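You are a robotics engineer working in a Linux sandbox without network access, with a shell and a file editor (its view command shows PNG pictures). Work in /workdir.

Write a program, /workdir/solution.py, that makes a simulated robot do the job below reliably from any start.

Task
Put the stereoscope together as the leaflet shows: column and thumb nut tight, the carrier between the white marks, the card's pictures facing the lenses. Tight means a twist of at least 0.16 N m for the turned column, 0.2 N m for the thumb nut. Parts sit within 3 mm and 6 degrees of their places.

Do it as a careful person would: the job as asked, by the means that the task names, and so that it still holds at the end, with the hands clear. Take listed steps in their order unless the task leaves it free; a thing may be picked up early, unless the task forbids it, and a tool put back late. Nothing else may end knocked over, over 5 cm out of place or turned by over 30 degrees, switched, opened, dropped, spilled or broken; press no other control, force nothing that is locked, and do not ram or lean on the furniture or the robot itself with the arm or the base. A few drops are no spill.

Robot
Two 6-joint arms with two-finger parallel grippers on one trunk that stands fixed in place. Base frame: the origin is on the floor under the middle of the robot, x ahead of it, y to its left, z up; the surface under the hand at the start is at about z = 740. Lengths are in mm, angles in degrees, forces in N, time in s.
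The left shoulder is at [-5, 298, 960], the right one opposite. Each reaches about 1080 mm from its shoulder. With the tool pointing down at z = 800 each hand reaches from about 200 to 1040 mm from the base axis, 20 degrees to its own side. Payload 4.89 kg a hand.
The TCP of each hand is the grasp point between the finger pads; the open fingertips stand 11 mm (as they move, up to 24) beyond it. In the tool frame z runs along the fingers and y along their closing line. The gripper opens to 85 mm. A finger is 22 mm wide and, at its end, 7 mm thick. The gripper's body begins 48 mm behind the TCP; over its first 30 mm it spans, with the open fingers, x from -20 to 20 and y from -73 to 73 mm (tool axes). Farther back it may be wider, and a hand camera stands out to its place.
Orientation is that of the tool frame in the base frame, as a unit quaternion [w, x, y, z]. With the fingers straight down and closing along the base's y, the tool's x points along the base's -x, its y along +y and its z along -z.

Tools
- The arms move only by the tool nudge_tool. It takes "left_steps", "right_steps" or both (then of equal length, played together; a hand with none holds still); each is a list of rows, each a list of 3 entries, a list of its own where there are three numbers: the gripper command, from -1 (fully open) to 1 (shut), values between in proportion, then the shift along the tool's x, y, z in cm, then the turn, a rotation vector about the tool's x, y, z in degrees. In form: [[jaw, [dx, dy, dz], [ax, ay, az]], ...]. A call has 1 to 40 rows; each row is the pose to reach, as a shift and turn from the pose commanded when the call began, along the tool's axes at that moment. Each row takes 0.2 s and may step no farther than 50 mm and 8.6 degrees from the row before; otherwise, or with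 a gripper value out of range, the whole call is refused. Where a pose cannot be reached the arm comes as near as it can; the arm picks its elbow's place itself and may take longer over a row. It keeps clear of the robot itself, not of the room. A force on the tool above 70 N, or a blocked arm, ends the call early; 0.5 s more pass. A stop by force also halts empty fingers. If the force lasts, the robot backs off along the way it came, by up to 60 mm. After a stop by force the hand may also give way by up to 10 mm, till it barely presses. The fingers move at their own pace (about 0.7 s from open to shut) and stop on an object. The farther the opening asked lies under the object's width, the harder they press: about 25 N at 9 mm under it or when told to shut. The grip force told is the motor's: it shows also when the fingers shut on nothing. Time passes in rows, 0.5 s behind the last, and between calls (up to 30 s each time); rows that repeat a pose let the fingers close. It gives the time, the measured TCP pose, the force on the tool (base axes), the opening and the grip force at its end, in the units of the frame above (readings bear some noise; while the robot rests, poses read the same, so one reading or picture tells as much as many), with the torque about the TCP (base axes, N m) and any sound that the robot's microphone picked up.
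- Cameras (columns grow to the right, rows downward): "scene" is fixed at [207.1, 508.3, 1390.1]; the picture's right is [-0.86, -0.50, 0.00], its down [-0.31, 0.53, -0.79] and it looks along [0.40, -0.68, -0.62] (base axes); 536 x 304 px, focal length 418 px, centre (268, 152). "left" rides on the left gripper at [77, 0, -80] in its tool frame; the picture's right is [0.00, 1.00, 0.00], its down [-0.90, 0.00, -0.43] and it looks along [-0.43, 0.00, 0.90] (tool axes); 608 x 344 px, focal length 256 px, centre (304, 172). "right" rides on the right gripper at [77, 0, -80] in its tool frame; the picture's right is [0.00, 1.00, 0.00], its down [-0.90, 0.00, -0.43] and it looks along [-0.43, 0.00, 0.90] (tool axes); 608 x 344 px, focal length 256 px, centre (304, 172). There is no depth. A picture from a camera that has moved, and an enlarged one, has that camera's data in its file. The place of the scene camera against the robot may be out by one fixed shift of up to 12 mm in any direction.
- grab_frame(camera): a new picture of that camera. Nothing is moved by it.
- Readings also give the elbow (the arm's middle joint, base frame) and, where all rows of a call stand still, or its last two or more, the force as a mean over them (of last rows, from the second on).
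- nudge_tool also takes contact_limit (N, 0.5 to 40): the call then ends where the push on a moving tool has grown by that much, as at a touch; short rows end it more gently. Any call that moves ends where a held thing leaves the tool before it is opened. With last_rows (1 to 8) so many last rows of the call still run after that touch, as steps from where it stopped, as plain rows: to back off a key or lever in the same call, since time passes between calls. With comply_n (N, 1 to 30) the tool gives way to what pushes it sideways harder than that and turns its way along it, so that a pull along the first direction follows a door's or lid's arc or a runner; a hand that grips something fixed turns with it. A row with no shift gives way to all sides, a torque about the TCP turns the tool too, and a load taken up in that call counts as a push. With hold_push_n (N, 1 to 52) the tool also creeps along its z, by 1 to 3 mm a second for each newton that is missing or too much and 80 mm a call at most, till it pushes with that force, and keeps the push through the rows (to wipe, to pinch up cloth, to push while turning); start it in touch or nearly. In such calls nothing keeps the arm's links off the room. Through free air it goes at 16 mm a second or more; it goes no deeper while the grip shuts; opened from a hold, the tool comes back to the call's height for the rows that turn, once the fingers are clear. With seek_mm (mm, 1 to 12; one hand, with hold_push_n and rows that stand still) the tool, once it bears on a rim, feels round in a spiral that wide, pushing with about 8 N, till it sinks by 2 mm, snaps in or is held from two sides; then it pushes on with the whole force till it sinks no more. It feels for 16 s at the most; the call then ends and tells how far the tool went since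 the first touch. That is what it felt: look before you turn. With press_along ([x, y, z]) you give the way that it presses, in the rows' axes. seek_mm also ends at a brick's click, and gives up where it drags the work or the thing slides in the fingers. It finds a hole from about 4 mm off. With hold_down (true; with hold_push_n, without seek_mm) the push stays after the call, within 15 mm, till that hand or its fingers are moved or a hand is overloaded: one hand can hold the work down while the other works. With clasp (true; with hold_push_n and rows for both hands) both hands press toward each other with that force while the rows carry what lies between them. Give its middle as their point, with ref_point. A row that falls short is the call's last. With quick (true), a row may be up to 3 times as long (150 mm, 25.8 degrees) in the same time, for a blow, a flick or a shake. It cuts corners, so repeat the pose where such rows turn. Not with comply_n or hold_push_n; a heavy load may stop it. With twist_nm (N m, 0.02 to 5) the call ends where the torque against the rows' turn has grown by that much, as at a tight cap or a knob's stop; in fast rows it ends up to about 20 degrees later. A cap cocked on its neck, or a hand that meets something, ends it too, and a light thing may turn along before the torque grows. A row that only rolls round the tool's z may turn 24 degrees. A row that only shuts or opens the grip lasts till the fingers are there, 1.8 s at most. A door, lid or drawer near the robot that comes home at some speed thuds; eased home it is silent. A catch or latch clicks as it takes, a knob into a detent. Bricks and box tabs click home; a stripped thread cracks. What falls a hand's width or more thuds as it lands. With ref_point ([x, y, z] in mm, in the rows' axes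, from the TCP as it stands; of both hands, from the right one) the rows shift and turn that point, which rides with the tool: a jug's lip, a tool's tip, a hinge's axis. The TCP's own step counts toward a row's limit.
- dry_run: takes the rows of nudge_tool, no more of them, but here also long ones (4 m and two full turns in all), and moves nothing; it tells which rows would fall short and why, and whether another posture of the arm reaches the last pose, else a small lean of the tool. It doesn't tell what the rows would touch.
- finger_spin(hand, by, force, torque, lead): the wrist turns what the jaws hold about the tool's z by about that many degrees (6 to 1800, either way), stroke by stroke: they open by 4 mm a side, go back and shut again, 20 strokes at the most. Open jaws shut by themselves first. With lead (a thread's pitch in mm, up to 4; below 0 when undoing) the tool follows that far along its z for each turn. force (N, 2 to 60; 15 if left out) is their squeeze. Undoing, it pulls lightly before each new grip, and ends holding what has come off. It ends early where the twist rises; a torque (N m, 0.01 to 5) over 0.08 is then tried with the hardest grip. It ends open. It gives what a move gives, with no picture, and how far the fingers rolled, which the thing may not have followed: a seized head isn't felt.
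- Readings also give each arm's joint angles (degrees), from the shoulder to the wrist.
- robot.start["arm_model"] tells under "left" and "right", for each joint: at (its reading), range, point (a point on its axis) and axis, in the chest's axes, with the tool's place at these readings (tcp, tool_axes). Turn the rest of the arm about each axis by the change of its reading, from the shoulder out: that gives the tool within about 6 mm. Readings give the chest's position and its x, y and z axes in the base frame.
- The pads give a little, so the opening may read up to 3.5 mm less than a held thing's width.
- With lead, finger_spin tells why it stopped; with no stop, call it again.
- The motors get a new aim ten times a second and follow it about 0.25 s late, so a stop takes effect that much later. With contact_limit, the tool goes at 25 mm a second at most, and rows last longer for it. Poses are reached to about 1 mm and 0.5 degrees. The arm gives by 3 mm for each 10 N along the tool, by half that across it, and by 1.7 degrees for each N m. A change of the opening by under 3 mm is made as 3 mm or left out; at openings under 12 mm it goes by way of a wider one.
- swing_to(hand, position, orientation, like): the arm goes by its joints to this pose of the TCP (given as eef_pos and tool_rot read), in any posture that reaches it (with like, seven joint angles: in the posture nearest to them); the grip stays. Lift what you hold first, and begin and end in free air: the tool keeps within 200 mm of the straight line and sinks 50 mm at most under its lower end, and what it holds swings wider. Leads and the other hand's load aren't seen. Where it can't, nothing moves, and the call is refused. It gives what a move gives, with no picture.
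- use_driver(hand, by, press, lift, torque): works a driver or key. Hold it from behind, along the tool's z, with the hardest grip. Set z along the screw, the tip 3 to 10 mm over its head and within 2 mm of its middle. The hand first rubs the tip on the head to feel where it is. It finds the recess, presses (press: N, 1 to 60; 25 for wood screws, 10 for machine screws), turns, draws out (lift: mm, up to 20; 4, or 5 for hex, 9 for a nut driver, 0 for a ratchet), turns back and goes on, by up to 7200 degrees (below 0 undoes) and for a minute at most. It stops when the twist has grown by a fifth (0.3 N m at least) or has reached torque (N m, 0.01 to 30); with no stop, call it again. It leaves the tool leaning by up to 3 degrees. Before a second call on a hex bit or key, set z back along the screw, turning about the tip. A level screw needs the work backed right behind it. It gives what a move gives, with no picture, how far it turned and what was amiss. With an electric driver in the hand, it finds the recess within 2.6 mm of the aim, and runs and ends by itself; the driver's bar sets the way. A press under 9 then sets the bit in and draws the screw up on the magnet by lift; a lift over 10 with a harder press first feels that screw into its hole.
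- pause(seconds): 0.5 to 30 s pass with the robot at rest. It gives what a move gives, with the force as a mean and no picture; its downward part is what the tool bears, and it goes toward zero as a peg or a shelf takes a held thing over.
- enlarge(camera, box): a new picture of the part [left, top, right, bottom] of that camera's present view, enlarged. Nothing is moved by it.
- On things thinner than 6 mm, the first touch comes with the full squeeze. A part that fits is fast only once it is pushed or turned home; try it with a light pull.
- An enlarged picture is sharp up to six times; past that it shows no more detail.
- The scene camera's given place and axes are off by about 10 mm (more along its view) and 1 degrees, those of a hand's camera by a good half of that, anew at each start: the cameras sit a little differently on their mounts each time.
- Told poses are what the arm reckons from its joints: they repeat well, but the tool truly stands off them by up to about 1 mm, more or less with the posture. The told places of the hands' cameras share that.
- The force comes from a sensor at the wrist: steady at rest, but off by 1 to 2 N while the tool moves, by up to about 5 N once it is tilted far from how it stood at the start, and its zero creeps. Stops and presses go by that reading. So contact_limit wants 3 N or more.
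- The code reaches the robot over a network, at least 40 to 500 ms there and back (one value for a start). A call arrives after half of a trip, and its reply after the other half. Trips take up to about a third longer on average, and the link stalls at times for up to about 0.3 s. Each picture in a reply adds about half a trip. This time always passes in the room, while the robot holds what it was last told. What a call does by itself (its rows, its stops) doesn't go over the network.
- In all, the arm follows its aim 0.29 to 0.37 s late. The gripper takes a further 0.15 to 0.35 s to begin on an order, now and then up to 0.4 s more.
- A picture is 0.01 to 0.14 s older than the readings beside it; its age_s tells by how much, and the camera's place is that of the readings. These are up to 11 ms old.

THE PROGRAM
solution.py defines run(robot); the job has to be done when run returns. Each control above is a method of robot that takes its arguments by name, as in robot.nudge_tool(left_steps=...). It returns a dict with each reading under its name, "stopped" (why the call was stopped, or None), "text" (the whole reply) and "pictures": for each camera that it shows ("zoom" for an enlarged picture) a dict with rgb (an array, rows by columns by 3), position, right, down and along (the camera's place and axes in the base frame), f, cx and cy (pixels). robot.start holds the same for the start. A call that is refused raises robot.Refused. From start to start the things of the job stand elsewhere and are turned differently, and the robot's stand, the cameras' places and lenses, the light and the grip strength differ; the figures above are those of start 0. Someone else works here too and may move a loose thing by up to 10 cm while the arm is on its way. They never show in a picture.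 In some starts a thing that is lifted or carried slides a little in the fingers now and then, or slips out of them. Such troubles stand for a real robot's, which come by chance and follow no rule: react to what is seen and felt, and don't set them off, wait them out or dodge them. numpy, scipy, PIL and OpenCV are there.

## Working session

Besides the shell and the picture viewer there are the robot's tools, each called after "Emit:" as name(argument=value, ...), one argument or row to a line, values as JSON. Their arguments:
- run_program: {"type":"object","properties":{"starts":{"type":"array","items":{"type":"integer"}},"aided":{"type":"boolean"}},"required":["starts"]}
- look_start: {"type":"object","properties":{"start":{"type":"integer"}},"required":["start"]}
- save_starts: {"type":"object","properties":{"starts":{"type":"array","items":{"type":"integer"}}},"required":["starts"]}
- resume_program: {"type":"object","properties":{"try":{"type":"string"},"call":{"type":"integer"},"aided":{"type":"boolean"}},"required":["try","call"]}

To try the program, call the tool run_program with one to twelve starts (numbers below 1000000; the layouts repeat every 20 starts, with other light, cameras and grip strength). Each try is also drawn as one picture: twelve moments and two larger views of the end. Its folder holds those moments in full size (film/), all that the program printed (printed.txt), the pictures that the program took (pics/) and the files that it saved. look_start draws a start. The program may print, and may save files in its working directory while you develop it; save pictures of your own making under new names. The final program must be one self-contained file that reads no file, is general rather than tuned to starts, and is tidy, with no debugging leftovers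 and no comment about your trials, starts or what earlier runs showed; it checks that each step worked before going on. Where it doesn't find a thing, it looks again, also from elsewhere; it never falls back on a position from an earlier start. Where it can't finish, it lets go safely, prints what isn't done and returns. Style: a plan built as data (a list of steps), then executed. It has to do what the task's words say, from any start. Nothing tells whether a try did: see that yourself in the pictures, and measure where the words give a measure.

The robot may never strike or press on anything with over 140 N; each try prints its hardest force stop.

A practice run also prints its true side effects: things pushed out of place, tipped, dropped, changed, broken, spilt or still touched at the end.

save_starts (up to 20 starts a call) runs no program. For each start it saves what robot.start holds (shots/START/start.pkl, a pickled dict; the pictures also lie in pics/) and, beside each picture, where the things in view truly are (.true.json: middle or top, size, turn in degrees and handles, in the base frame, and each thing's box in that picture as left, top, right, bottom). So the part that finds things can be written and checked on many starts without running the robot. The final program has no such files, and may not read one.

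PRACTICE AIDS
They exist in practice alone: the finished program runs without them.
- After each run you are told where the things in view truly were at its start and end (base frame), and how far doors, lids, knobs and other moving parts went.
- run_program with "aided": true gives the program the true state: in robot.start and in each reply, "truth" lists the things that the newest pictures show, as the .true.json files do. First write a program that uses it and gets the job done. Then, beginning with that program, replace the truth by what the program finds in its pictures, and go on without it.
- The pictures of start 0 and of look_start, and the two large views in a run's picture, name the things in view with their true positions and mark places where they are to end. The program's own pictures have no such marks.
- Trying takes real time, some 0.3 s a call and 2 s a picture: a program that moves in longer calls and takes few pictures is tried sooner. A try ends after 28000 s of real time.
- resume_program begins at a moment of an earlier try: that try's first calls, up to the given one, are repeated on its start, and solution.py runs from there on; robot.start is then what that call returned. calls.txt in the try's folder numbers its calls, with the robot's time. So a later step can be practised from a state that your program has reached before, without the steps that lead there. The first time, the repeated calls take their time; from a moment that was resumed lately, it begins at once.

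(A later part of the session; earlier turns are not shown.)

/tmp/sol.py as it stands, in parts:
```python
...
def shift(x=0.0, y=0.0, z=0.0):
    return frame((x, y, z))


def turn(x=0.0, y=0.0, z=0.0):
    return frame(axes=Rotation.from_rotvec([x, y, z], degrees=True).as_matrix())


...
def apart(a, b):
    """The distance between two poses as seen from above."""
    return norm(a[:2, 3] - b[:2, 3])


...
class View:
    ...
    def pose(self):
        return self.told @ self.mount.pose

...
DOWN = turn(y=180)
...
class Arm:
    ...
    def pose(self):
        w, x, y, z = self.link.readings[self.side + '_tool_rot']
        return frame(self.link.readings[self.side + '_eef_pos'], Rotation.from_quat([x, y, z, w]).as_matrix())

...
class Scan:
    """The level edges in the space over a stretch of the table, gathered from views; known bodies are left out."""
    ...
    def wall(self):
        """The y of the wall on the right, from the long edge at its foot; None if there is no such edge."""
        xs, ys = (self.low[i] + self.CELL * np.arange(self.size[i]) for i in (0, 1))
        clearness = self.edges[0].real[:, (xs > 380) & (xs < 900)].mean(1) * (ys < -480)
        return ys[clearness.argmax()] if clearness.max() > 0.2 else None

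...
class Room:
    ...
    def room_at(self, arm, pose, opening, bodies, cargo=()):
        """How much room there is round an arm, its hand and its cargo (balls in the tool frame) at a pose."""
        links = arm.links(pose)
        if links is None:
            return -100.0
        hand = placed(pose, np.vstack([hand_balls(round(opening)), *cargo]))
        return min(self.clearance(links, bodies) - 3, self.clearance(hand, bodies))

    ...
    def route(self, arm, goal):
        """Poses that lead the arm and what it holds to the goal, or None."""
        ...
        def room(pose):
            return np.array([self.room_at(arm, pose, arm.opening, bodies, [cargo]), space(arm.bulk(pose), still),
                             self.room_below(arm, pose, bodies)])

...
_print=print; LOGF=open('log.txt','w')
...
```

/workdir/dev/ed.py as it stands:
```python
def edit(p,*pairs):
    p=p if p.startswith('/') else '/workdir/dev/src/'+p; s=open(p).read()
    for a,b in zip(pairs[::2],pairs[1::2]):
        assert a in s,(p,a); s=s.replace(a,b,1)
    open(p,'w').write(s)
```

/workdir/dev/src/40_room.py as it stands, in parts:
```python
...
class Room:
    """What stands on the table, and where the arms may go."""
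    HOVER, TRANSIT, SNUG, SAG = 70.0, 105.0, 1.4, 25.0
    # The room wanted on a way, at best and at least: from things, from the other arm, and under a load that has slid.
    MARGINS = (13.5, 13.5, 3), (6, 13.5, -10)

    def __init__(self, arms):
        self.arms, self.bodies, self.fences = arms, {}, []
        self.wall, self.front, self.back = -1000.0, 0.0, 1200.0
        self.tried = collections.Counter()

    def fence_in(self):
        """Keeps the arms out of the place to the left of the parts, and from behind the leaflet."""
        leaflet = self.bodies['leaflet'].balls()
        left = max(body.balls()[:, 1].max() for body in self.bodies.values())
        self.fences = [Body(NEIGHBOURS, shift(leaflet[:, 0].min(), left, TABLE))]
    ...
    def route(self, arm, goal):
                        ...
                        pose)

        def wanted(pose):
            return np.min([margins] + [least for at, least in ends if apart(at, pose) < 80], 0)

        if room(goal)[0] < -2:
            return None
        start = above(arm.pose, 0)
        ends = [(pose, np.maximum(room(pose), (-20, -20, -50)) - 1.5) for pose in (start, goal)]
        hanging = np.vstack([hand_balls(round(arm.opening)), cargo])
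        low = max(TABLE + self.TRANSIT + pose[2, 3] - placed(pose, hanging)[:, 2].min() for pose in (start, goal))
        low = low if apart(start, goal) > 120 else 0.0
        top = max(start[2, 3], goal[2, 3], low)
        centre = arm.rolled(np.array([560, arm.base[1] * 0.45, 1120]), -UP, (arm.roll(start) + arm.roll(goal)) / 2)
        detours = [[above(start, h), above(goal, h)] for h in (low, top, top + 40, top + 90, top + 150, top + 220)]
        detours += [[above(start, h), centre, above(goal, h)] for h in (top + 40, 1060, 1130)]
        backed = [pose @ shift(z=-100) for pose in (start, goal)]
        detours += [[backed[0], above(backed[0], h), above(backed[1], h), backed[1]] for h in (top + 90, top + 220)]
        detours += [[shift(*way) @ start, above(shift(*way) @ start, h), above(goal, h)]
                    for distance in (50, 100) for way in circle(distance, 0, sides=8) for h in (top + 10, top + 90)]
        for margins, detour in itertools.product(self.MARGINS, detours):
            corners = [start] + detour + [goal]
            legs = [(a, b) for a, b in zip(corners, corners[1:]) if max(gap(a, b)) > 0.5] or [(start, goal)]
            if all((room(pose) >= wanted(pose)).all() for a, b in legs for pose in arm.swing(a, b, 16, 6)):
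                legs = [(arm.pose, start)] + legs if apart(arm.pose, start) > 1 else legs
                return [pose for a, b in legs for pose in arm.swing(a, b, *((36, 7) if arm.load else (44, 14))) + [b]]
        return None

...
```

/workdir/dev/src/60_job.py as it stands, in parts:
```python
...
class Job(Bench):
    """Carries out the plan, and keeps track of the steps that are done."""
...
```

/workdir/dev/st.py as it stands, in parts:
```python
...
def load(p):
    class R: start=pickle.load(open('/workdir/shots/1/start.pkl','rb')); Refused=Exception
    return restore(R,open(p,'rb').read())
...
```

Emit:
run_program(
  starts=[200,201,202,203,204,205,206,207,208,209,210,211],
  aided=false,
)

```text
start 200: the program ran to its end; ended at 1075 s after 457 calls; force stops 0; side effects: none; picture: runs/048_start200/film.png
truly, at the start (base frame, mm): iron foot middle [546.0, -131.0, 759.0], turned -17.0 degrees; slide rail middle [773.0, -330.0, 751.0], turned 94.0 degrees; eye hood middle [465.0, 4.0, 771.0], turned -102.0 degrees; lens board middle [716.0, 164.0, 777.0], turned -14.0 degrees; framed lens middle [634.0, -351.0, 779.0], turned -4.0 degrees; framed lens middle [629.0, -441.0, 779.0], turned -4.0 degrees; dividing fin middle [509.0, 150.0, 770.0], turned 17.0 degrees; card carrier middle [732.0, -47.0, 769.0], turned 130.0 degrees; stereo card middle [702.0, -400.0, 790.0], turned -4.0 degrees; turned column middle [522.0, -286.0, 756.0], turned -145.0 degrees; thumb nut middle [561.0, -418.0, 747.0], turned -113.0 degrees; slotted holder middle [667.0, -398.0, 748.0], turned -94.0 degrees; new wheel middle [555.0, 325.0, 764.0], turned -90.0 degrees; peg board middle [630.0, 325.0, 752.0], turned -90.0 degrees; corroded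 wheel middle [705.0, 325.0, 764.0], turned -90.0 degrees
truly, at the end (base frame, mm): iron foot middle [546.0, -131.0, 759.0], turned -17.0 degrees; slide rail middle [553.0, -123.0, 871.0], turned 54.0 degrees; eye hood middle [476.0, -227.0, 903.0], turned 54.0 degrees; lens board middle [497.0, -200.0, 909.0], turned -127.0 degrees; framed lens middle [472.0, -182.0, 925.0], turned 53.0 degrees; framed lens middle [521.0, -219.0, 925.0], turned 54.0 degrees; dividing fin middle [515.0, -175.0, 902.0], turned 54.0 degrees; card carrier middle [606.0, -51.0, 889.0], turned 54.0 degrees; stereo card middle [606.0, -50.0, 929.0], turned 54.0 degrees; turned column middle [546.0, -131.0, 825.0], turned -139.0 degrees; thumb nut middle [546.0, -131.0, 879.0], turned 58.0 degrees; knurled nut middle [610.0, 502.0, 831.0], turned -90.0 degrees; new wheel middle [555.0, 325.0, 764.0], turned -90.0 degrees; escape wheel middle [601.0, 537.0, 805.0], turned -90.0 degrees; dial bridge middle [610.0, 590.0, 830.0], turned -90.0 degrees; third wheel middle [616.0, 566.0, 798.0], turned -90.0 degrees
carrier: the right arm was stopped (stopped in row 7 (right hand): the held thing left the tool; the commanded pose is now the measured one)
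The stereoscope is put together.

start 201: the program ran to its end; ended at 840 s after 352 calls; force stops 0; side effects: none; picture: runs/048_start201/film.png
truly, at the start (base frame, mm): iron foot middle [572.0, -172.0, 759.0], turned -26.0 degrees; slide rail middle [912.0, -205.0, 751.0], turned -90.0 degrees; eye hood middle [574.0, 179.0, 771.0], turned 109.0 degrees; lens board middle [798.0, -88.0, 777.0], turned -51.0 degrees; framed lens middle [737.0, -399.0, 779.0], turned -11.0 degrees; framed lens middle [719.0, -487.0, 779.0], turned -11.0 degrees; dividing fin middle [748.0, -218.0, 770.0], turned 87.0 degrees; card carrier middle [827.0, 80.0, 769.0], turned -27.0 degrees; stereo card middle [797.0, -457.0, 790.0], turned -11.0 degrees; turned column middle [632.0, -306.0, 799.0], turned -74.0 degrees; thumb nut middle [534.0, -302.0, 747.0], turned -98.0 degrees; new wheel middle [655.0, 325.0, 764.0], turned -90.0 degrees; slotted holder middle [763.0, -450.0, 748.0], turned -101.0 degrees
truly, at the end (base frame, mm): iron foot middle [572.0, -172.0, 759.0], turned -26.0 degrees; slide rail middle [576.0, -181.0, 871.0], turned -64.0 degrees; eye hood middle [519.0, -65.0, 903.0], turned -64.0 degrees; lens board middle [535.0, -95.0, 909.0], turned -64.0 degrees; framed lens middle [563.0, -81.0, 925.0], turned -64.0 degrees; framed lens middle [507.0, -109.0, 925.0], turned -64.0 degrees; dividing fin middle [549.0, -125.0, 902.0], turned -64.0 degrees; card carrier middle [616.0, -262.0, 889.0], turned -64.0 degrees; stereo card middle [617.0, -261.0, 929.0], turned -64.0 degrees; turned column middle [572.0, -172.0, 825.0], turned 121.0 degrees; thumb nut middle [572.0, -172.0, 879.0], turned 69.0 degrees
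The stereoscope is put together.

start 202: the program ran to its end; ended at 833 s after 361 calls; force stops 0; side effects: none; picture: runs/048_start202/film.png
truly, at the start (base frame, mm): iron foot middle [747.0, -136.0, 759.0], turned 157.0 degrees; slide rail middle [903.0, -69.0, 751.0], turned -92.0 degrees; eye hood middle [580.0, -178.0, 771.0], turned -88.0 degrees; lens board middle [632.0, 65.0, 777.0], turned -97.0 degrees; framed lens middle [751.0, -371.0, 779.0], turned 12.0 degrees; framed lens middle [770.0, -459.0, 779.0], turned 12.0 degrees; dividing fin middle [782.0, 11.0, 770.0], turned 74.0 degrees; card carrier middle [844.0, 79.0, 769.0], turned 1.0 degrees; stereo card middle [829.0, -401.0, 790.0], turned 12.0 degrees; turned column middle [610.0, -271.0, 799.0], turned -122.0 degrees; thumb nut middle [679.0, -419.0, 747.0], turned -104.0 degrees; new wheel middle [655.0, 325.0, 764.0], turned -90.0 degrees; slotted holder middle [795.0, -408.0, 748.0], turned -78.0 degrees
truly, at the end (base frame, mm): iron foot middle [747.0, -136.0, 759.0], turned 156.0 degrees; slide rail middle [756.0, -141.0, 871.0], turned -26.0 degrees; eye hood middle [640.0, -85.0, 903.0], turned -26.0 degrees; lens board middle [670.0, -100.0, 909.0], turned -26.0 degrees; framed lens middle [684.0, -72.0, 925.0], turned 155.0 degrees; framed lens middle [657.0, -128.0, 925.0], turned 154.0 degrees; dividing fin middle [699.0, -113.0, 902.0], turned -26.0 degrees; card carrier middle [838.0, -179.0, 889.0], turned -25.0 degrees; stereo card middle [838.0, -179.0, 929.0], turned -25.0 degrees; turned column middle [747.0, -136.0, 825.0], turned 39.0 degrees; thumb nut middle [747.0, -136.0, 879.0], turned 88.0 degrees
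The stereoscope is put together.

start 203: the program ran to its end; ended at 841 s after 402 calls; force stops 0; side effects: none; picture: runs/048_start203/film.png
truly, at the start (base frame, mm): iron foot middle [620.0, -138.0, 759.0], turned -173.0 degrees; slide rail middle [805.0, -185.0, 751.0], turned -94.0 degrees; eye hood middle [405.0, 22.0, 771.0], turned 138.0 degrees; lens board middle [601.0, -28.0, 777.0], turned 91.0 degrees; framed lens middle [650.0, -341.0, 779.0], turned -5.0 degrees; framed lens middle [643.0, -431.0, 779.0], turned -5.0 degrees; dividing fin middle [629.0, 55.0, 770.0], turned 24.0 degrees; card carrier middle [735.0, 98.0, 769.0], turned -5.0 degrees; stereo card middle [716.0, -392.0, 790.0], turned -5.0 degrees; turned column middle [485.0, -239.0, 799.0], turned -104.0 degrees; thumb nut middle [619.0, -238.0, 747.0], turned 64.0 degrees; new wheel middle [555.0, 325.0, 764.0], turned -90.0 degrees; slotted holder middle [681.0, -389.0, 748.0], turned -95.0 degrees; peg board middle [630.0, 325.0, 752.0], turned -90.0 degrees; corroded wheel middle [705.0, 325.0, 764.0], turned -90.0 degrees; knurled nut middle [610.0, 502.0, 831.0], turned -90.0 degrees
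truly, at the end (base frame, mm): iron foot middle [620.0, -138.0, 759.0], turned -173.0 degrees; slide rail middle [611.0, -136.0, 871.0], turned 171.0 degrees; eye hood middle [739.0, -156.0, 903.0], turned 171.0 degrees; lens board middle [705.0, -150.0, 909.0], turned 171.0 degrees; framed lens middle [701.0, -180.0, 925.0], turned 171.0 degrees; framed lens middle [710.0, -119.0, 925.0], turned 171.0 degrees; dividing fin middle [673.0, -145.0, 902.0], turned -9.0 degrees; card carrier middle [521.0, -122.0, 889.0], turned -9.0 degrees; stereo card middle [522.0, -121.0, 929.0], turned 171.0 degrees; turned column middle [620.0, -138.0, 825.0], turned 52.0 degrees; thumb nut middle [620.0, -138.0, 879.0], turned -153.0 degrees; knurled nut middle [610.0, 502.0, 831.0], turned -90.0 degrees; new wheel middle [555.0, 325.0, 764.0], turned -90.0 degrees; escape wheel middle [601.0, 537.0, 805.0], turned -90.0 degrees; dial bridge middle [610.0, 590.0, 830.0], turned -90.0 degrees; third wheel middle [616.0, 566.0, 798.0], turned -90.0 degrees
rail: the right arm was stopped (stopped in row 4 (right hand): the held thing left the tool; the commanded pose is now the measured one)
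The stereoscope is put together.

start 204: the program ran to its end; ended at 892 s after 355 calls; force stops 0; side effects: none; picture: runs/048_start204/film.png
truly, at the start (base frame, mm): iron foot middle [608.0, -160.0, 759.0], turned 177.0 degrees; slide rail middle [853.0, -180.0, 751.0], turned -93.0 degrees; eye hood middle [552.0, -28.0, 771.0], turned -58.0 degrees; lens board middle [670.0, 113.0, 777.0], turned 129.0 degrees; framed lens middle [697.0, -420.0, 779.0], turned -4.0 degrees; framed lens middle [690.0, -510.0, 779.0], turned -4.0 degrees; dividing fin middle [764.0, -116.0, 770.0], turned 8.0 degrees; card carrier middle [770.0, 98.0, 769.0], turned 0.0 degrees; stereo card middle [763.0, -470.0, 790.0], turned -4.0 degrees; turned column middle [478.0, -253.0, 799.0], turned -58.0 degrees; thumb nut middle [594.0, -304.0, 747.0], turned -115.0 degrees; slotted holder middle [728.0, -468.0, 748.0], turned -94.0 degrees; new wheel middle [605.0, 275.0, 764.0], turned -90.0 degrees; peg board middle [680.0, 275.0, 752.0], turned -90.0 degrees; corroded wheel middle [755.0, 275.0, 764.0], turned -90.0 degrees
truly, at the end (base frame, mm): iron foot middle [608.0, -160.0, 759.0], turned 176.0 degrees; slide rail middle [617.0, -164.0, 871.0], turned -25.0 degrees; eye hood middle [501.0, -108.0, 903.0], turned -25.0 degrees; lens board middle [532.0, -123.0, 909.0], turned 155.0 degrees; framed lens middle [545.0, -96.0, 925.0], turned 155.0 degrees; framed lens middle [518.0, -151.0, 925.0], turned 155.0 degrees; dividing fin middle [560.0, -136.0, 902.0], turned -26.0 degrees; card carrier middle [699.0, -202.0, 889.0], turned -25.0 degrees; stereo card middle [699.0, -201.0, 929.0], turned -25.0 degrees; turned column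 middle [608.0, -160.0, 825.0], turned 105.0 degrees; thumb nut middle [608.0, -160.0, 879.0], turned 57.0 degrees; knurled nut middle [660.0, 452.0, 831.0], turned -90.0 degrees; escape wheel middle [651.0, 486.0, 805.0], turned -90.0 degrees; dial bridge middle [660.0, 540.0, 830.0], turned -90.0 degrees; new wheel middle [605.0, 275.0, 764.0], turned -90.0 degrees
The stereoscope is put together.

start 205: the program ran to its end; ended at 908 s after 478 calls; force stops 0; side effects: none; picture: runs/048_start205/film.png
truly, at the start (base frame, mm): iron foot middle [697.0, -358.0, 759.0], turned 96.0 degrees; slide rail middle [408.0, -213.0, 751.0], turned 93.0 degrees; eye hood middle [604.0, 31.0, 771.0], turned -157.0 degrees; lens board middle [723.0, -188.0, 777.0], turned -99.0 degrees; framed lens middle [668.0, -497.0, 779.0], turned -7.0 degrees; framed lens middle [656.0, -587.0, 779.0], turned -7.0 degrees; dividing fin middle [391.0, -452.0, 770.0], turned 143.0 degrees; card carrier middle [759.0, 49.0, 769.0], turned 139.0 degrees; stereo card middle [732.0, -551.0, 790.0], turned -7.0 degrees; turned column middle [515.0, -322.0, 799.0], turned -55.0 degrees; thumb nut middle [511.0, -399.0, 747.0], turned -115.0 degrees; new wheel middle [555.0, 225.0, 764.0], turned -90.0 degrees; peg board middle [630.0, 225.0, 752.0], turned -90.0 degrees; corroded wheel middle [705.0, 225.0, 764.0], turned -90.0 degrees
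truly, at the end (base frame, mm): iron foot middle [697.0, -358.0, 759.0], turned 95.0 degrees; slide rail middle [707.0, -355.0, 871.0], turned 17.0 degrees; eye hood middle [583.0, -392.0, 903.0], turned 17.0 degrees; lens board middle [616.0, -382.0, 909.0], turned -163.0 degrees; framed lens middle [607.0, -353.0, 925.0], turned 17.0 degrees; framed lens middle [625.0, -413.0, 925.0], turned 17.0 degrees; dividing fin middle [647.0, -373.0, 902.0], turned -163.0 degrees; card carrier middle [793.0, -327.0, 889.0], turned 17.0 degrees; stereo card middle [792.0, -329.0, 929.0], turned 17.0 degrees; turned column middle [697.0, -358.0, 825.0], turned 123.0 degrees; thumb nut middle [697.0, -358.0, 879.0], turned 27.0 degrees; new wheel middle [555.0, 225.0, 764.0], turned -90.0 degrees
nut: the nut is not where it was
The stereoscope is put together.

start 206: the program ran to its end; ended at 850 s after 426 calls; force stops 0; side effects: none; picture: runs/048_start206/film.png
truly, at the start (base frame, mm): iron foot middle [748.0, -240.0, 759.0], turned -156.0 degrees; slide rail middle [880.0, -245.0, 751.0], turned -90.0 degrees; eye hood middle [589.0, -85.0, 771.0], turned -68.0 degrees; lens board middle [959.0, 13.0, 777.0], turned -171.0 degrees; framed lens middle [774.0, -469.0, 779.0], turned 4.0 degrees; framed lens middle [780.0, -559.0, 779.0], turned 4.0 degrees; dividing fin middle [807.0, -11.0, 770.0], turned 67.0 degrees; card carrier middle [869.0, 38.0, 769.0], turned 5.0 degrees; stereo card middle [847.0, -510.0, 790.0], turned 4.0 degrees; turned column middle [681.0, -367.0, 799.0], turned -70.0 degrees; thumb nut middle [566.0, -444.0, 747.0], turned -96.0 degrees; slotted holder middle [812.0, -512.0, 748.0], turned -86.0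 degrees; new wheel middle [655.0, 275.0, 764.0], turned -90.0 degrees; peg board middle [730.0, 275.0, 752.0], turned -90.0 degrees
truly, at the end (base frame, mm): iron foot middle [748.0, -240.0, 759.0], turned -156.0 degrees; slide rail middle [756.0, -235.0, 871.0], turned 34.0 degrees; eye hood middle [650.0, -308.0, 903.0], turned 34.0 degrees; lens board middle [677.0, -288.0, 909.0], turned -146.0 degrees; framed lens middle [660.0, -262.0, 925.0], turned 34.0 degrees; framed lens middle [695.0, -313.0, 925.0], turned 34.0 degrees; dividing fin middle [704.0, -270.0, 902.0], turned 35.0 degrees; card carrier middle [830.0, -184.0, 889.0], turned -146.0 degrees; stereo card middle [829.0, -186.0, 929.0], turned 34.0 degrees; turned column middle [748.0, -240.0, 825.0], turned 111.0 degrees; thumb nut middle [748.0, -240.0, 879.0], turned 61.0 degrees
card: the card does not sit well
The stereoscope is put together.

start 207: the program ran to its end; ended at 868 s after 404 calls; force stops 0; side effects: none; picture: runs/048_start207/film.png
truly, at the start (base frame, mm): iron foot middle [467.0, -174.0, 759.0], turned 63.0 degrees; slide rail middle [801.0, -373.0, 751.0], turned 92.0 degrees; eye hood middle [519.0, 59.0, 771.0], turned -134.0 degrees; lens board middle [355.0, -73.0, 777.0], turned 3.0 degrees; framed lens middle [657.0, -396.0, 779.0], turned -3.0 degrees; framed lens middle [652.0, -486.0, 779.0], turned -3.0 degrees; dividing fin middle [531.0, 155.0, 770.0], turned -4.0 degrees; card carrier middle [719.0, -18.0, 769.0], turned 59.0 degrees; stereo card middle [725.0, -445.0, 790.0], turned -3.0 degrees; turned column middle [613.0, -291.0, 756.0], turned -1.0 degrees; thumb nut middle [569.0, -406.0, 747.0], turned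 -92.0 degrees; corroded wheel middle [705.0, 325.0, 764.0], turned -90.0 degrees; peg board middle [630.0, 325.0, 752.0], turned -90.0 degrees; new wheel middle [555.0, 325.0, 764.0], turned -90.0 degrees; leaflet middle [962.0, -182.0, 873.0], turned -91.0 degrees; slotted holder middle [690.0, -443.0, 748.0], turned -93.0 degrees
truly, at the end (base frame, mm): iron foot middle [467.0, -173.0, 759.0], turned 63.0 degrees; slide rail middle [471.0, -164.0, 871.0], turned 73.0 degrees; eye hood middle [434.0, -288.0, 903.0], turned 73.0 degrees; lens board middle [444.0, -255.0, 909.0], turned -107.0 degrees; framed lens middle [414.0, -247.0, 925.0], turned 73.0 degrees; framed lens middle [474.0, -264.0, 925.0], turned 73.0 degrees; dividing fin middle [453.0, -225.0, 902.0], turned 73.0 degrees; card carrier middle [497.0, -78.0, 889.0], turned 74.0 degrees; stereo card middle [497.0, -77.0, 929.0], turned 74.0 degrees; turned column middle [467.0, -173.0, 825.0], turned -25.0 degrees; thumb nut middle [467.0, -173.0, 879.0], turned 75.0 degrees; new wheel middle [555.0, 325.0, 764.0], turned -90.0 degrees
The stereoscope is put together.

start 208: the program ran to its end; ended at 4 s after 1 calls; force stops 0; side effects: none; picture: runs/048_start208/film.png
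truly, at the start (base frame, mm): iron foot middle [787.0, -195.0, 759.0], turned 48.0 degrees; slide rail middle [918.0, -179.0, 751.0], turned -92.0 degrees; eye hood middle [605.0, 52.0, 771.0], turned 105.0 degrees; lens board middle [623.0, -123.0, 777.0], turned -67.0 degrees; framed lens middle [741.0, -373.0, 779.0], turned -20.0 degrees; framed lens middle [711.0, -457.0, 779.0], turned -20.0 degrees; dividing fin middle [784.0, -70.0, 770.0], turned -95.0 degrees; card carrier middle [781.0, 99.0, 769.0], turned -21.0 degrees; stereo card middle [792.0, -439.0, 790.0], turned -20.0 degrees; turned column middle [619.0, -314.0, 799.0], turned -122.0 degrees; thumb nut middle [571.0, -397.0, 747.0], turned -72.0 degrees; slotted holder middle [759.0, -427.0, 748.0], turned -110.0 degrees; new wheel middle [655.0, 325.0, 764.0], turned -90.0 degrees; peg board middle [730.0, 325.0, 752.0], turned -90.0 degrees; corroded wheel middle [805.0, 325.0, 764.0], turned -90.0 degrees
truly, at the end (base frame, mm): iron foot middle [787.0, -195.0, 759.0], turned 48.0 degrees; slide rail middle [918.0, -179.0, 751.0], turned -92.0 degrees; eye hood middle [605.0, 52.0, 771.0], turned 105.0 degrees; lens board middle [623.0, -123.0, 777.0], turned -67.0 degrees; framed lens middle [741.0, -373.0, 779.0], turned -20.0 degrees; framed lens middle [711.0, -457.0, 779.0], turned -20.0 degrees; dividing fin middle [784.0, -70.0, 770.0], turned -95.0 degrees; card carrier middle [781.0, 99.0, 769.0], turned -21.0 degrees; stereo card middle [792.0, -439.0, 790.0], turned -20.0 degrees; turned column middle [619.0, -314.0, 799.0], turned -122.0 degrees; thumb nut middle [571.0, -397.0, 747.0], turned -72.0 degrees; slotted holder middle [759.0, -427.0, 748.0], turned -110.0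 degrees
column: there is no free way for the right arm
column: there is no free way for the right arm
column: there is no free way for the right arm
column: there is no free way for the right arm
column: there is no free way for the right arm
column: there is no free way for the right arm
column: there is no free way for the right arm
column: there is no free way for the right arm
column: there is no free way for the right arm
column: there is no free way for the right arm
column: there is no free way for the right arm
column: there is no free way for the right arm
column: there is no free way for the right arm
column: there is no free way for the right arm
column: there is no free way for the right arm
column: there is no free way for the right arm
Not done: column, rail, nut, hood, board, lens 1, lens 2, fin, carrier, card

start 209: the program ran to its end; ended at 917 s after 373 calls; force stops 0; side effects: none; picture: runs/048_start209/film.png
truly, at the start (base frame, mm): iron foot middle [579.0, -132.0, 759.0], turned -37.0 degrees; slide rail middle [905.0, -118.0, 751.0], turned -85.0 degrees; eye hood middle [653.0, 37.0, 771.0], turned 22.0 degrees; lens board middle [584.0, 164.0, 777.0], turned 81.0 degrees; framed lens middle [718.0, -311.0, 779.0], turned 3.0 degrees; framed lens middle [723.0, -401.0, 779.0], turned 3.0 degrees; dividing fin middle [549.0, -6.0, 770.0], turned 90.0 degrees; card carrier middle [786.0, 97.0, 769.0], turned -8.0 degrees; stereo card middle [791.0, -352.0, 790.0], turned 3.0 degrees; turned column middle [657.0, -270.0, 799.0], turned -62.0 degrees; thumb nut middle [650.0, -397.0, 747.0], turned 108.0 degrees; slotted holder middle [756.0, -354.0, 748.0], turned -87.0 degrees; new wheel middle [655.0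, 325.0, 764.0], turned -90.0 degrees
truly, at the end (base frame, mm): iron foot middle [579.0, -132.0, 759.0], turned -37.0 degrees; slide rail middle [570.0, -127.0, 871.0], turned 151.0 degrees; eye hood middle [683.0, -190.0, 903.0], turned 150.0 degrees; lens board middle [654.0, -173.0, 909.0], turned 151.0 degrees; framed lens middle [639.0, -200.0, 925.0], turned -29.0 degrees; framed lens middle [669.0, -145.0, 925.0], turned 151.0 degrees; dividing fin middle [626.0, -158.0, 902.0], turned 151.0 degrees; card carrier middle [492.0, -84.0, 889.0], turned -29.0 degrees; stereo card middle [493.0, -84.0, 929.0], turned 151.0 degrees; turned column middle [579.0, -132.0, 825.0], turned 108.0 degrees; thumb nut middle [579.0, -132.0, 879.0], turned -86.0 degrees
The stereoscope is put together.

start 210: the program ran to its end; ended at 784 s after 390 calls; force stops 0; side effects: none; picture: runs/048_start210/film.png
truly, at the start (base frame, mm): iron foot middle [738.0, -246.0, 759.0], turned -177.0 degrees; slide rail middle [891.0, -138.0, 751.0], turned 90.0 degrees; eye hood middle [533.0, 117.0, 771.0], turned 32.0 degrees; lens board middle [659.0, -22.0, 777.0], turned -84.0 degrees; framed lens middle [731.0, -384.0, 779.0], turned 2.0 degrees; framed lens middle [735.0, -474.0, 779.0], turned 2.0 degrees; dividing fin middle [609.0, -131.0, 770.0], turned 166.0 degrees; card carrier middle [778.0, 55.0, 769.0], turned -1.0 degrees; stereo card middle [803.0, -426.0, 790.0], turned 2.0 degrees; turned column middle [585.0, -260.0, 799.0], turned -75.0 degrees; thumb nut middle [519.0, -308.0, 747.0], turned -112.0 degrees; new wheel middle [655.0, 325.0, 764.0], turned -90.0 degrees; peg board middle [730.0, 325.0, 752.0], turned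 -90.0 degrees
truly, at the end (base frame, mm): iron foot middle [738.0, -246.0, 759.0], turned -177.0 degrees; slide rail middle [731.0, -253.0, 871.0], turned -143.0 degrees; eye hood middle [834.0, -175.0, 903.0], turned -143.0 degrees; lens board middle [806.0, -196.0, 909.0], turned -143.0 degrees; framed lens middle [825.0, -221.0, 925.0], turned 37.0 degrees; framed lens middle [788.0, -171.0, 925.0], turned 37.0 degrees; dividing fin middle [781.0, -215.0, 902.0], turned -143.0 degrees; card carrier middle [659.0, -307.0, 889.0], turned -143.0 degrees; stereo card middle [659.0, -308.0, 929.0], turned -144.0 degrees; turned column middle [739.0, -246.0, 825.0], turned 80.0 degrees; thumb nut middle [739.0, -246.0, 879.0], turned 46.0 degrees
The stereoscope is put together.

start 211: the program ran to its end; ended at 1182 s after 548 calls; force stops 0; side effects: none; picture: runs/048_start211/film.png
truly, at the start (base frame, mm): iron foot middle [740.0, -193.0, 759.0], turned 5.0 degrees; slide rail middle [877.0, -184.0, 751.0], turned -90.0 degrees; eye hood middle [497.0, -4.0, 771.0], turned 44.0 degrees; lens board middle [759.0, 31.0, 777.0], turned 31.0 degrees; framed lens middle [725.0, -374.0, 779.0], turned 7.0 degrees; framed lens middle [736.0, -463.0, 779.0], turned 7.0 degrees; dividing fin middle [571.0, -102.0, 770.0], turned -88.0 degrees; card carrier middle [858.0, 116.0, 769.0], turned 6.0 degrees; stereo card middle [800.0, -410.0, 790.0], turned 7.0 degrees; turned column middle [604.0, -297.0, 799.0], turned -93.0 degrees; thumb nut middle [510.0, -345.0, 747.0], turned -54.0 degrees; new wheel middle [655.0, 325.0, 764.0], turned -90.0 degrees; peg board middle [730.0, 325.0, 752.0], turned -90.0 degrees
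truly, at the end (base frame, mm): iron foot middle [740.0, -193.0, 759.0], turned 4.0 degrees; slide rail middle [748.0, -187.0, 871.0], turned 40.0 degrees; eye hood middle [649.0, -270.0, 903.0], turned 40.0 degrees; lens board middle [675.0, -247.0, 909.0], turned 40.0 degrees; framed lens middle [654.0, -223.0, 925.0], turned -140.0 degrees; framed lens middle [695.0, -271.0, 925.0], turned -140.0 degrees; dividing fin middle [699.0, -227.0, 902.0], turned -140.0 degrees; card carrier middle [816.0, -129.0, 889.0], turned -140.0 degrees; stereo card middle [815.0, -130.0, 929.0], turned 40.0 degrees; turned column middle [740.0, -193.0, 825.0], turned 100.0 degrees; thumb nut middle [740.0, -193.0, 879.0], turned -64.0 degrees
nut: the right arm was stopped (stopped in row 17 (right hand): the held thing left the tool; the commanded pose is now the measured one)
nut: the right arm was stopped (stopped in row 4 (right hand): the held thing left the tool; the commanded pose is now the measured one)
nut: the nut has tilted in the fingers
card: the right arm was stopped (stopped in row 7 (right hand): the held thing left the tool; the commanded pose is now the measured one)
The stereoscope is put together.
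```

Emit:
save_starts(
  starts=[208],
)

```text
shots/208: start.pkl, pics/000_scene.true.json, pics/000_right.true.json, pics/000_left.true.json
```

```bash
cd /workdir; cat runs/048_start208/calls.txt; ls runs/048_start208 runs/048_start208/pics; ls shots | tr '\n' ' '
```

```text
1 3.5 s nudge_tool
runs/048_start208:
calls.txt
film
film.png
pics
printed.txt
solution.py

runs/048_start208/pics:
000_left.json
000_left.png
000_right.json
000_right.png
000_scene.json
000_scene.png
0 1 10 11 12 13 14 15 16 17 18 19 2 208 3 4 5 6 7 8 9 
```

View /workdir/runs/048_start211/film.png

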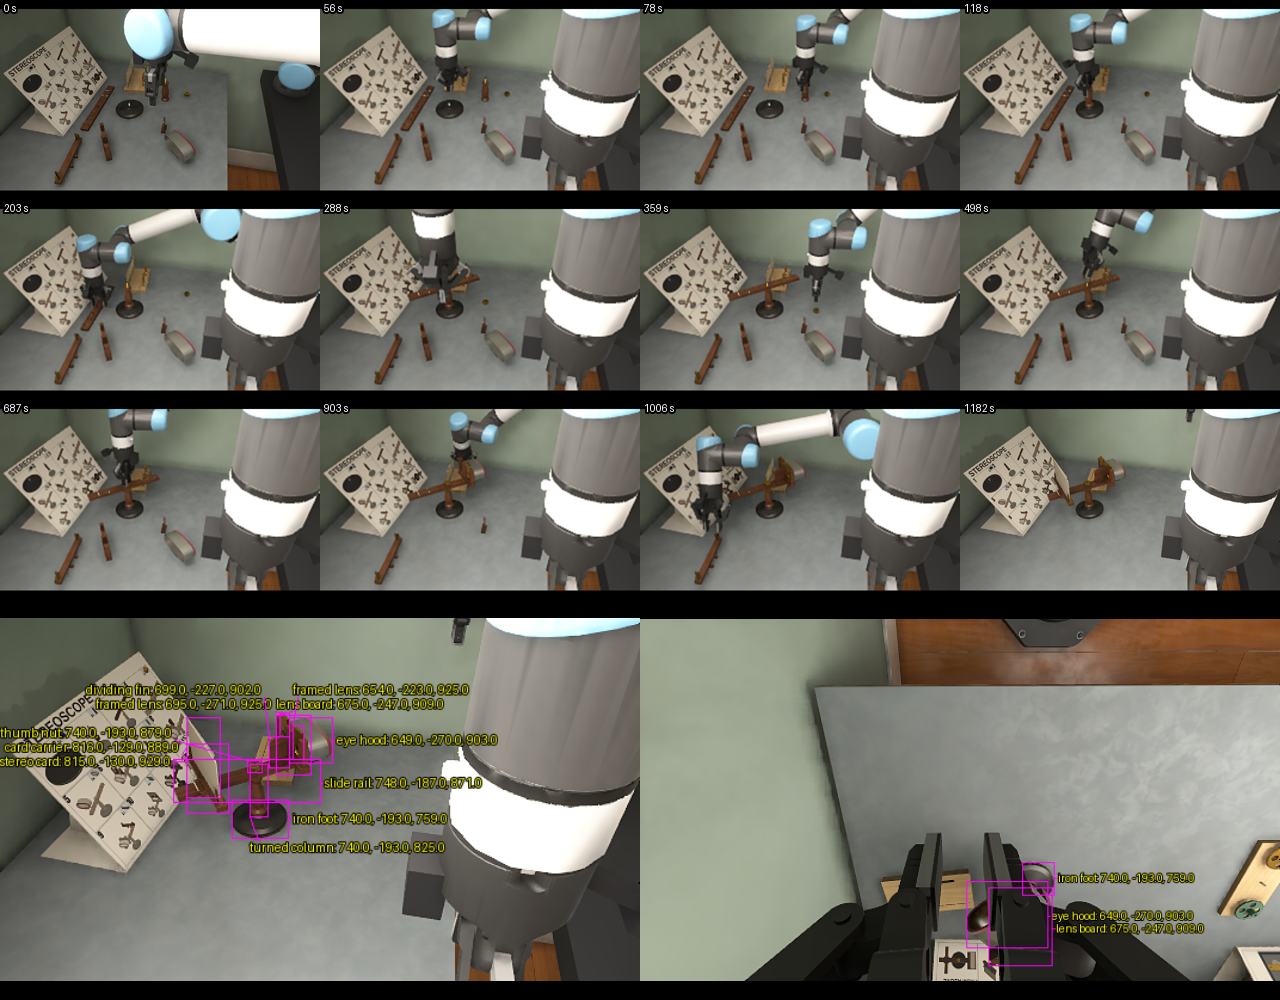

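```bash
cd /workdir; cat > /tmp/w208.py <<'EOF'
exec(open('/workdir/dev/st.py').read())
import json
for s in ['208']+[str(i) for i in range(20)]:
    class R: start=pickle.load(open(f'/workdir/shots/{s}/start.pkl','rb')); Refused=Exception
    j=Job(R); sc=Scan([j.right.first_view]); w=sc.wall()
    xs, ys = (sc.low[i] + sc.CELL * np.arange(sc.size[i]) for i in (0, 1))
    cl = sc.edges[0].real[:, (xs > 380) & (xs < 900)].mean(1) * (ys < -480)
    _print(s,'wall',w,round(float(cl.max()),2),ys[cl.argmax()],'right',j.right.pose[:3,3],'left',j.left.pose[:3,3])
    if s=='208':
        j.room.wall=w+10 if w else min(-500.0, j.right.pose[1, 3] - 90)
        j.link.readings.update(left_eef_pos=[380,380,1130],left_tool_rot=[0,0,1,0])
        for b in (0,40,-40):
            g=shift(450,-170,1100)@turn(z=b)@DOWN
            _print(j.room.wall,j.room.room_at(j.right,g,85,[]),j.room.room_at(j.right,j.right.pose,85,[]),j.room.route(j.right,g) is not None)
EOF
python3 /tmp/w208.py
```

```text
208 wall -569.0 0.48 -569.0 right [ 552.7 -433.9  998.6] left [595.4  53.8 999.6]
-559.0 58.01820563784139 -36.889347371670965 False
-559.0 58.01820563784139 -36.889347371670965 False
-559.0 58.01820563784139 -36.889347371670965 False
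0 wall -587.0 0.44 -587.0 right [ 510.6 -373.1 1087.6] left [ 560.4   -1.9 1089. ]
1 wall -584.0 0.37 -584.0 right [ 427.6 -362.3 1063.9] left [ 642.2   76.7 1015. ]
2 wall -593.0 0.38 -593.0 right [ 456.9 -324.9 1043.7] left [ 559.7   26.3 1039.9]
3 wall -578.0 0.4 -578.0 right [ 413.  -379.1 1036.4] left [646.4  27.3 995.2]
4 wall -626.0 0.43 -626.0 right [ 493.4 -405.1 1085.6] left [ 560.5   26.9 1038.5]
5 wall -674.0 0.63 -674.0 right [ 420.3 -596.8 1055.6] left [472.6 -39.1 996.5]
6 wall -638.0 0.46 -638.0 right [ 511.7 -451.7 1030.3] left [ 560.3  -15.3 1080. ]
7 wall -584.0 0.39 -584.0 right [ 410.1 -382.3 1081.1] left [ 554.    82.4 1046.2]
8 wall -578.0 0.38 -578.0 right [ 434.  -354.1 1053.4] left [646.5  17.3 995.9]
9 wall -575.0 0.45 -575.0 right [ 581.1 -402.3 1040.9] left [ 560.6   14.  1036.5]
10 wall -581.0 0.33 -581.0 right [ 403.8 -389.2  986.3] left [ 554.7   79.4 1076.8]
11 wall -569.0 0.32 -569.0 right [ 387.3 -405.3  993.1] left [ 553.9   83.7 1002.5]
12 wall -626.0 0.3 -626.0 right [ 383.9 -409.  1006.4] left [ 556.7  -69.7 1059.6]
13 wall -581.0 0.67 -581.0 right [ 532.2 -405.5 1085.4] left [ 558.5   48.3 1053.7]
14 wall -584.0 0.39 -584.0 right [ 394.7 -398.1 1034.2] left [ 642.9   71.9 1014.7]
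15 wall -572.0 0.34 -572.0 right [ 409.6 -382.8 1083.5] left [ 559.4   39.4 1084.6]
16 wall -572.0 0.36 -572.0 right [ 388.2 -404.5 1032.7] left [ 558.4   47.3 1076.9]
17 wall -677.0 0.38 -677.0 right [ 368.8 -465.7 1071.6] left [ 557.7  -56.2 1021.7]
18 wall -572.0 0.38 -572.0 right [ 446.6 -339.2 1085.3] left [643.5  62.2 986.5]
19 wall -572.0 0.62 -572.0 right [ 401.4 -391.3 1083.4] left [ 645.5   39.1 1010.6]
```

View /workdir/runs/048_start208/pics/000_right.png

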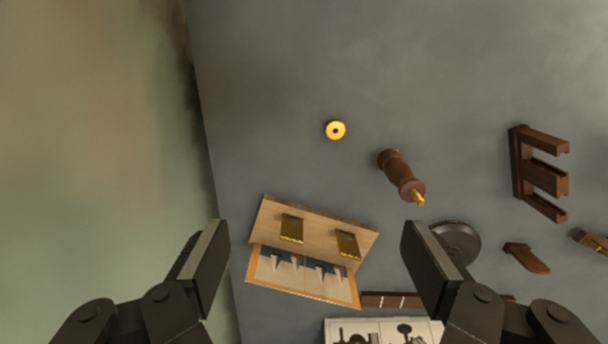

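Emit:
save_starts(
  starts=[300,301,302,303,304,305,306,307,308,309,310,311,312,313,314,315,316,317,318,319],
)

```text
shots/300: start.pkl, pics/000_scene.true.json, pics/000_right.true.json, pics/000_left.true.json
shots/301: start.pkl, pics/000_scene.true.json, pics/000_right.true.json, pics/000_left.true.json
shots/302: start.pkl, pics/000_scene.true.json, pics/000_right.true.json, pics/000_left.true.json
shots/303: start.pkl, pics/000_scene.true.json, pics/000_right.true.json, pics/000_left.true.json
shots/304: start.pkl, pics/000_scene.true.json, pics/000_right.true.json, pics/000_left.true.json
shots/305: start.pkl, pics/000_scene.true.json, pics/000_right.true.json, pics/000_left.true.json
shots/306: start.pkl, pics/000_scene.true.json, pics/000_right.true.json, pics/000_left.true.json
shots/307: start.pkl, pics/000_scene.true.json, pics/000_right.true.json, pics/000_left.true.json
shots/308: start.pkl, pics/000_scene.true.json, pics/000_right.true.json, pics/000_left.true.json
shots/309: start.pkl, pics/000_scene.true.json, pics/000_right.true.json, pics/000_left.true.json
shots/310: start.pkl, pics/000_scene.true.json, pics/000_right.true.json, pics/000_left.true.json
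shots/311: start.pkl, pics/000_scene.true.json, pics/000_right.true.json, pics/000_left.true.json
shots/312: start.pkl, pics/000_scene.true.json, pics/000_right.true.json, pics/000_left.true.json
shots/313: start.pkl, pics/000_scene.true.json, pics/000_right.true.json, pics/000_left.true.json
shots/314: start.pkl, pics/000_scene.true.json, pics/000_right.true.json, pics/000_left.true.json
shots/315: start.pkl, pics/000_scene.true.json, pics/000_right.true.json, pics/000_left.true.json
shots/316: start.pkl, pics/000_scene.true.json, pics/000_right.true.json, pics/000_left.true.json
shots/317: start.pkl, pics/000_scene.true.json, pics/000_right.true.json, pics/000_left.true.json
shots/318: start.pkl, pics/000_scene.true.json, pics/000_right.true.json, pics/000_left.true.json
shots/319: start.pkl, pics/000_scene.true.json, pics/000_right.true.json, pics/000_left.true.json
```

Emit:
save_starts(
  starts=[320,321,322,323,324,325,326,327,328,329,330,331,332,333,334,335,336,337,338,339],
)

```text
shots/320: start.pkl, pics/000_scene.true.json, pics/000_right.true.json, pics/000_left.true.json
shots/321: start.pkl, pics/000_scene.true.json, pics/000_right.true.json, pics/000_left.true.json
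shots/322: start.pkl, pics/000_scene.true.json, pics/000_right.true.json, pics/000_left.true.json
shots/323: start.pkl, pics/000_scene.true.json, pics/000_right.true.json, pics/000_left.true.json
shots/324: start.pkl, pics/000_scene.true.json, pics/000_right.true.json, pics/000_left.true.json
shots/325: start.pkl, pics/000_scene.true.json, pics/000_right.true.json, pics/000_left.true.json
shots/326: start.pkl, pics/000_scene.true.json, pics/000_right.true.json, pics/000_left.true.json
shots/327: start.pkl, pics/000_scene.true.json, pics/000_right.true.json, pics/000_left.true.json
shots/328: start.pkl, pics/000_scene.true.json, pics/000_right.true.json, pics/000_left.true.json
shots/329: start.pkl, pics/000_scene.true.json, pics/000_right.true.json, pics/000_left.true.json
shots/330: start.pkl, pics/000_scene.true.json, pics/000_right.true.json, pics/000_left.true.json
shots/331: start.pkl, pics/000_scene.true.json, pics/000_right.true.json, pics/000_left.true.json
shots/332: start.pkl, pics/000_scene.true.json, pics/000_right.true.json, pics/000_left.true.json
shots/333: start.pkl, pics/000_scene.true.json, pics/000_right.true.json, pics/000_left.true.json
shots/334: start.pkl, pics/000_scene.true.json, pics/000_right.true.json, pics/000_left.true.json
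shots/335: start.pkl, pics/000_scene.true.json, pics/000_right.true.json, pics/000_left.true.json
shots/336: start.pkl, pics/000_scene.true.json, pics/000_right.true.json, pics/000_left.true.json
shots/337: start.pkl, pics/000_scene.true.json, pics/000_right.true.json, pics/000_left.true.json
shots/338: start.pkl, pics/000_scene.true.json, pics/000_right.true.json, pics/000_left.true.json
shots/339: start.pkl, pics/000_scene.true.json, pics/000_right.true.json, pics/000_left.true.json
```

Emit:
save_starts(
  starts=[340,341,342,343,344,345,346,347,348,349,350,351,352,353,354,355,356,357,358,359],
)

```text
shots/340: start.pkl, pics/000_scene.true.json, pics/000_right.true.json, pics/000_left.true.json
shots/341: start.pkl, pics/000_scene.true.json, pics/000_right.true.json, pics/000_left.true.json
shots/342: start.pkl, pics/000_scene.true.json, pics/000_right.true.json, pics/000_left.true.json
shots/343: start.pkl, pics/000_scene.true.json, pics/000_right.true.json, pics/000_left.true.json
shots/344: start.pkl, pics/000_scene.true.json, pics/000_right.true.json, pics/000_left.true.json
shots/345: start.pkl, pics/000_scene.true.json, pics/000_right.true.json, pics/000_left.true.json
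shots/346: start.pkl, pics/000_scene.true.json, pics/000_right.true.json, pics/000_left.true.json
shots/347: start.pkl, pics/000_scene.true.json, pics/000_right.true.json, pics/000_left.true.json
shots/348: start.pkl, pics/000_scene.true.json, pics/000_right.true.json, pics/000_left.true.json
shots/349: start.pkl, pics/000_scene.true.json, pics/000_right.true.json, pics/000_left.true.json
shots/350: start.pkl, pics/000_scene.true.json, pics/000_right.true.json, pics/000_left.true.json
shots/351: start.pkl, pics/000_scene.true.json, pics/000_right.true.json, pics/000_left.true.json
shots/352: start.pkl, pics/000_scene.true.json, pics/000_right.true.json, pics/000_left.true.json
shots/353: start.pkl, pics/000_scene.true.json, pics/000_right.true.json, pics/000_left.true.json
shots/354: start.pkl, pics/000_scene.true.json, pics/000_right.true.json, pics/000_left.true.json
shots/355: start.pkl, pics/000_scene.true.json, pics/000_right.true.json, pics/000_left.true.json
shots/356: start.pkl, pics/000_scene.true.json, pics/000_right.true.json, pics/000_left.true.json
shots/357: start.pkl, pics/000_scene.true.json, pics/000_right.true.json, pics/000_left.true.json
shots/358: start.pkl, pics/000_scene.true.json, pics/000_right.true.json, pics/000_left.true.json
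shots/359: start.pkl, pics/000_scene.true.json, pics/000_right.true.json, pics/000_left.true.json
```

```bash
cd /workdir; cat > /tmp/ed4.py <<'EOF'
exec(open('/workdir/dev/ed.py').read())
edit('40_room.py',
'''    MARGINS = (13.5, 13.5, 3), (6, 13.5, -10)
''',
'''    MARGINS = (13.5, 13.5, 3), (6, 13.5, -10)
    # Near its ends a way may be as tight as they are, down to these limits; the second frees an arm that is hemmed in.
    LIMITS = (-20, -20, -50), (-95, -95, -95)
''',
'''            return np.min([margins] + [least for at, least in ends if apart(at, pose) < 80], 0)''',
'''            return np.min([margins] + [np.maximum(had, limits) - 1.5 for at, had in ends if apart(at, pose) < 80], 0)''',
'''[(pose, np.maximum(room(pose), (-20, -20, -50)) - 1.5) for pose in (start, goal)]''',
'''[(pose, room(pose)) for pose in (start, goal)]''',
'''        for margins, detour in itertools.product(self.MARGINS, detours):''',
'''        for limits, margins, detour in itertools.product(self.LIMITS, self.MARGINS, detours):''')
EOF
python3 /tmp/ed4.py; awk 'length>120' dev/src/*
```

```text
(no output)
```

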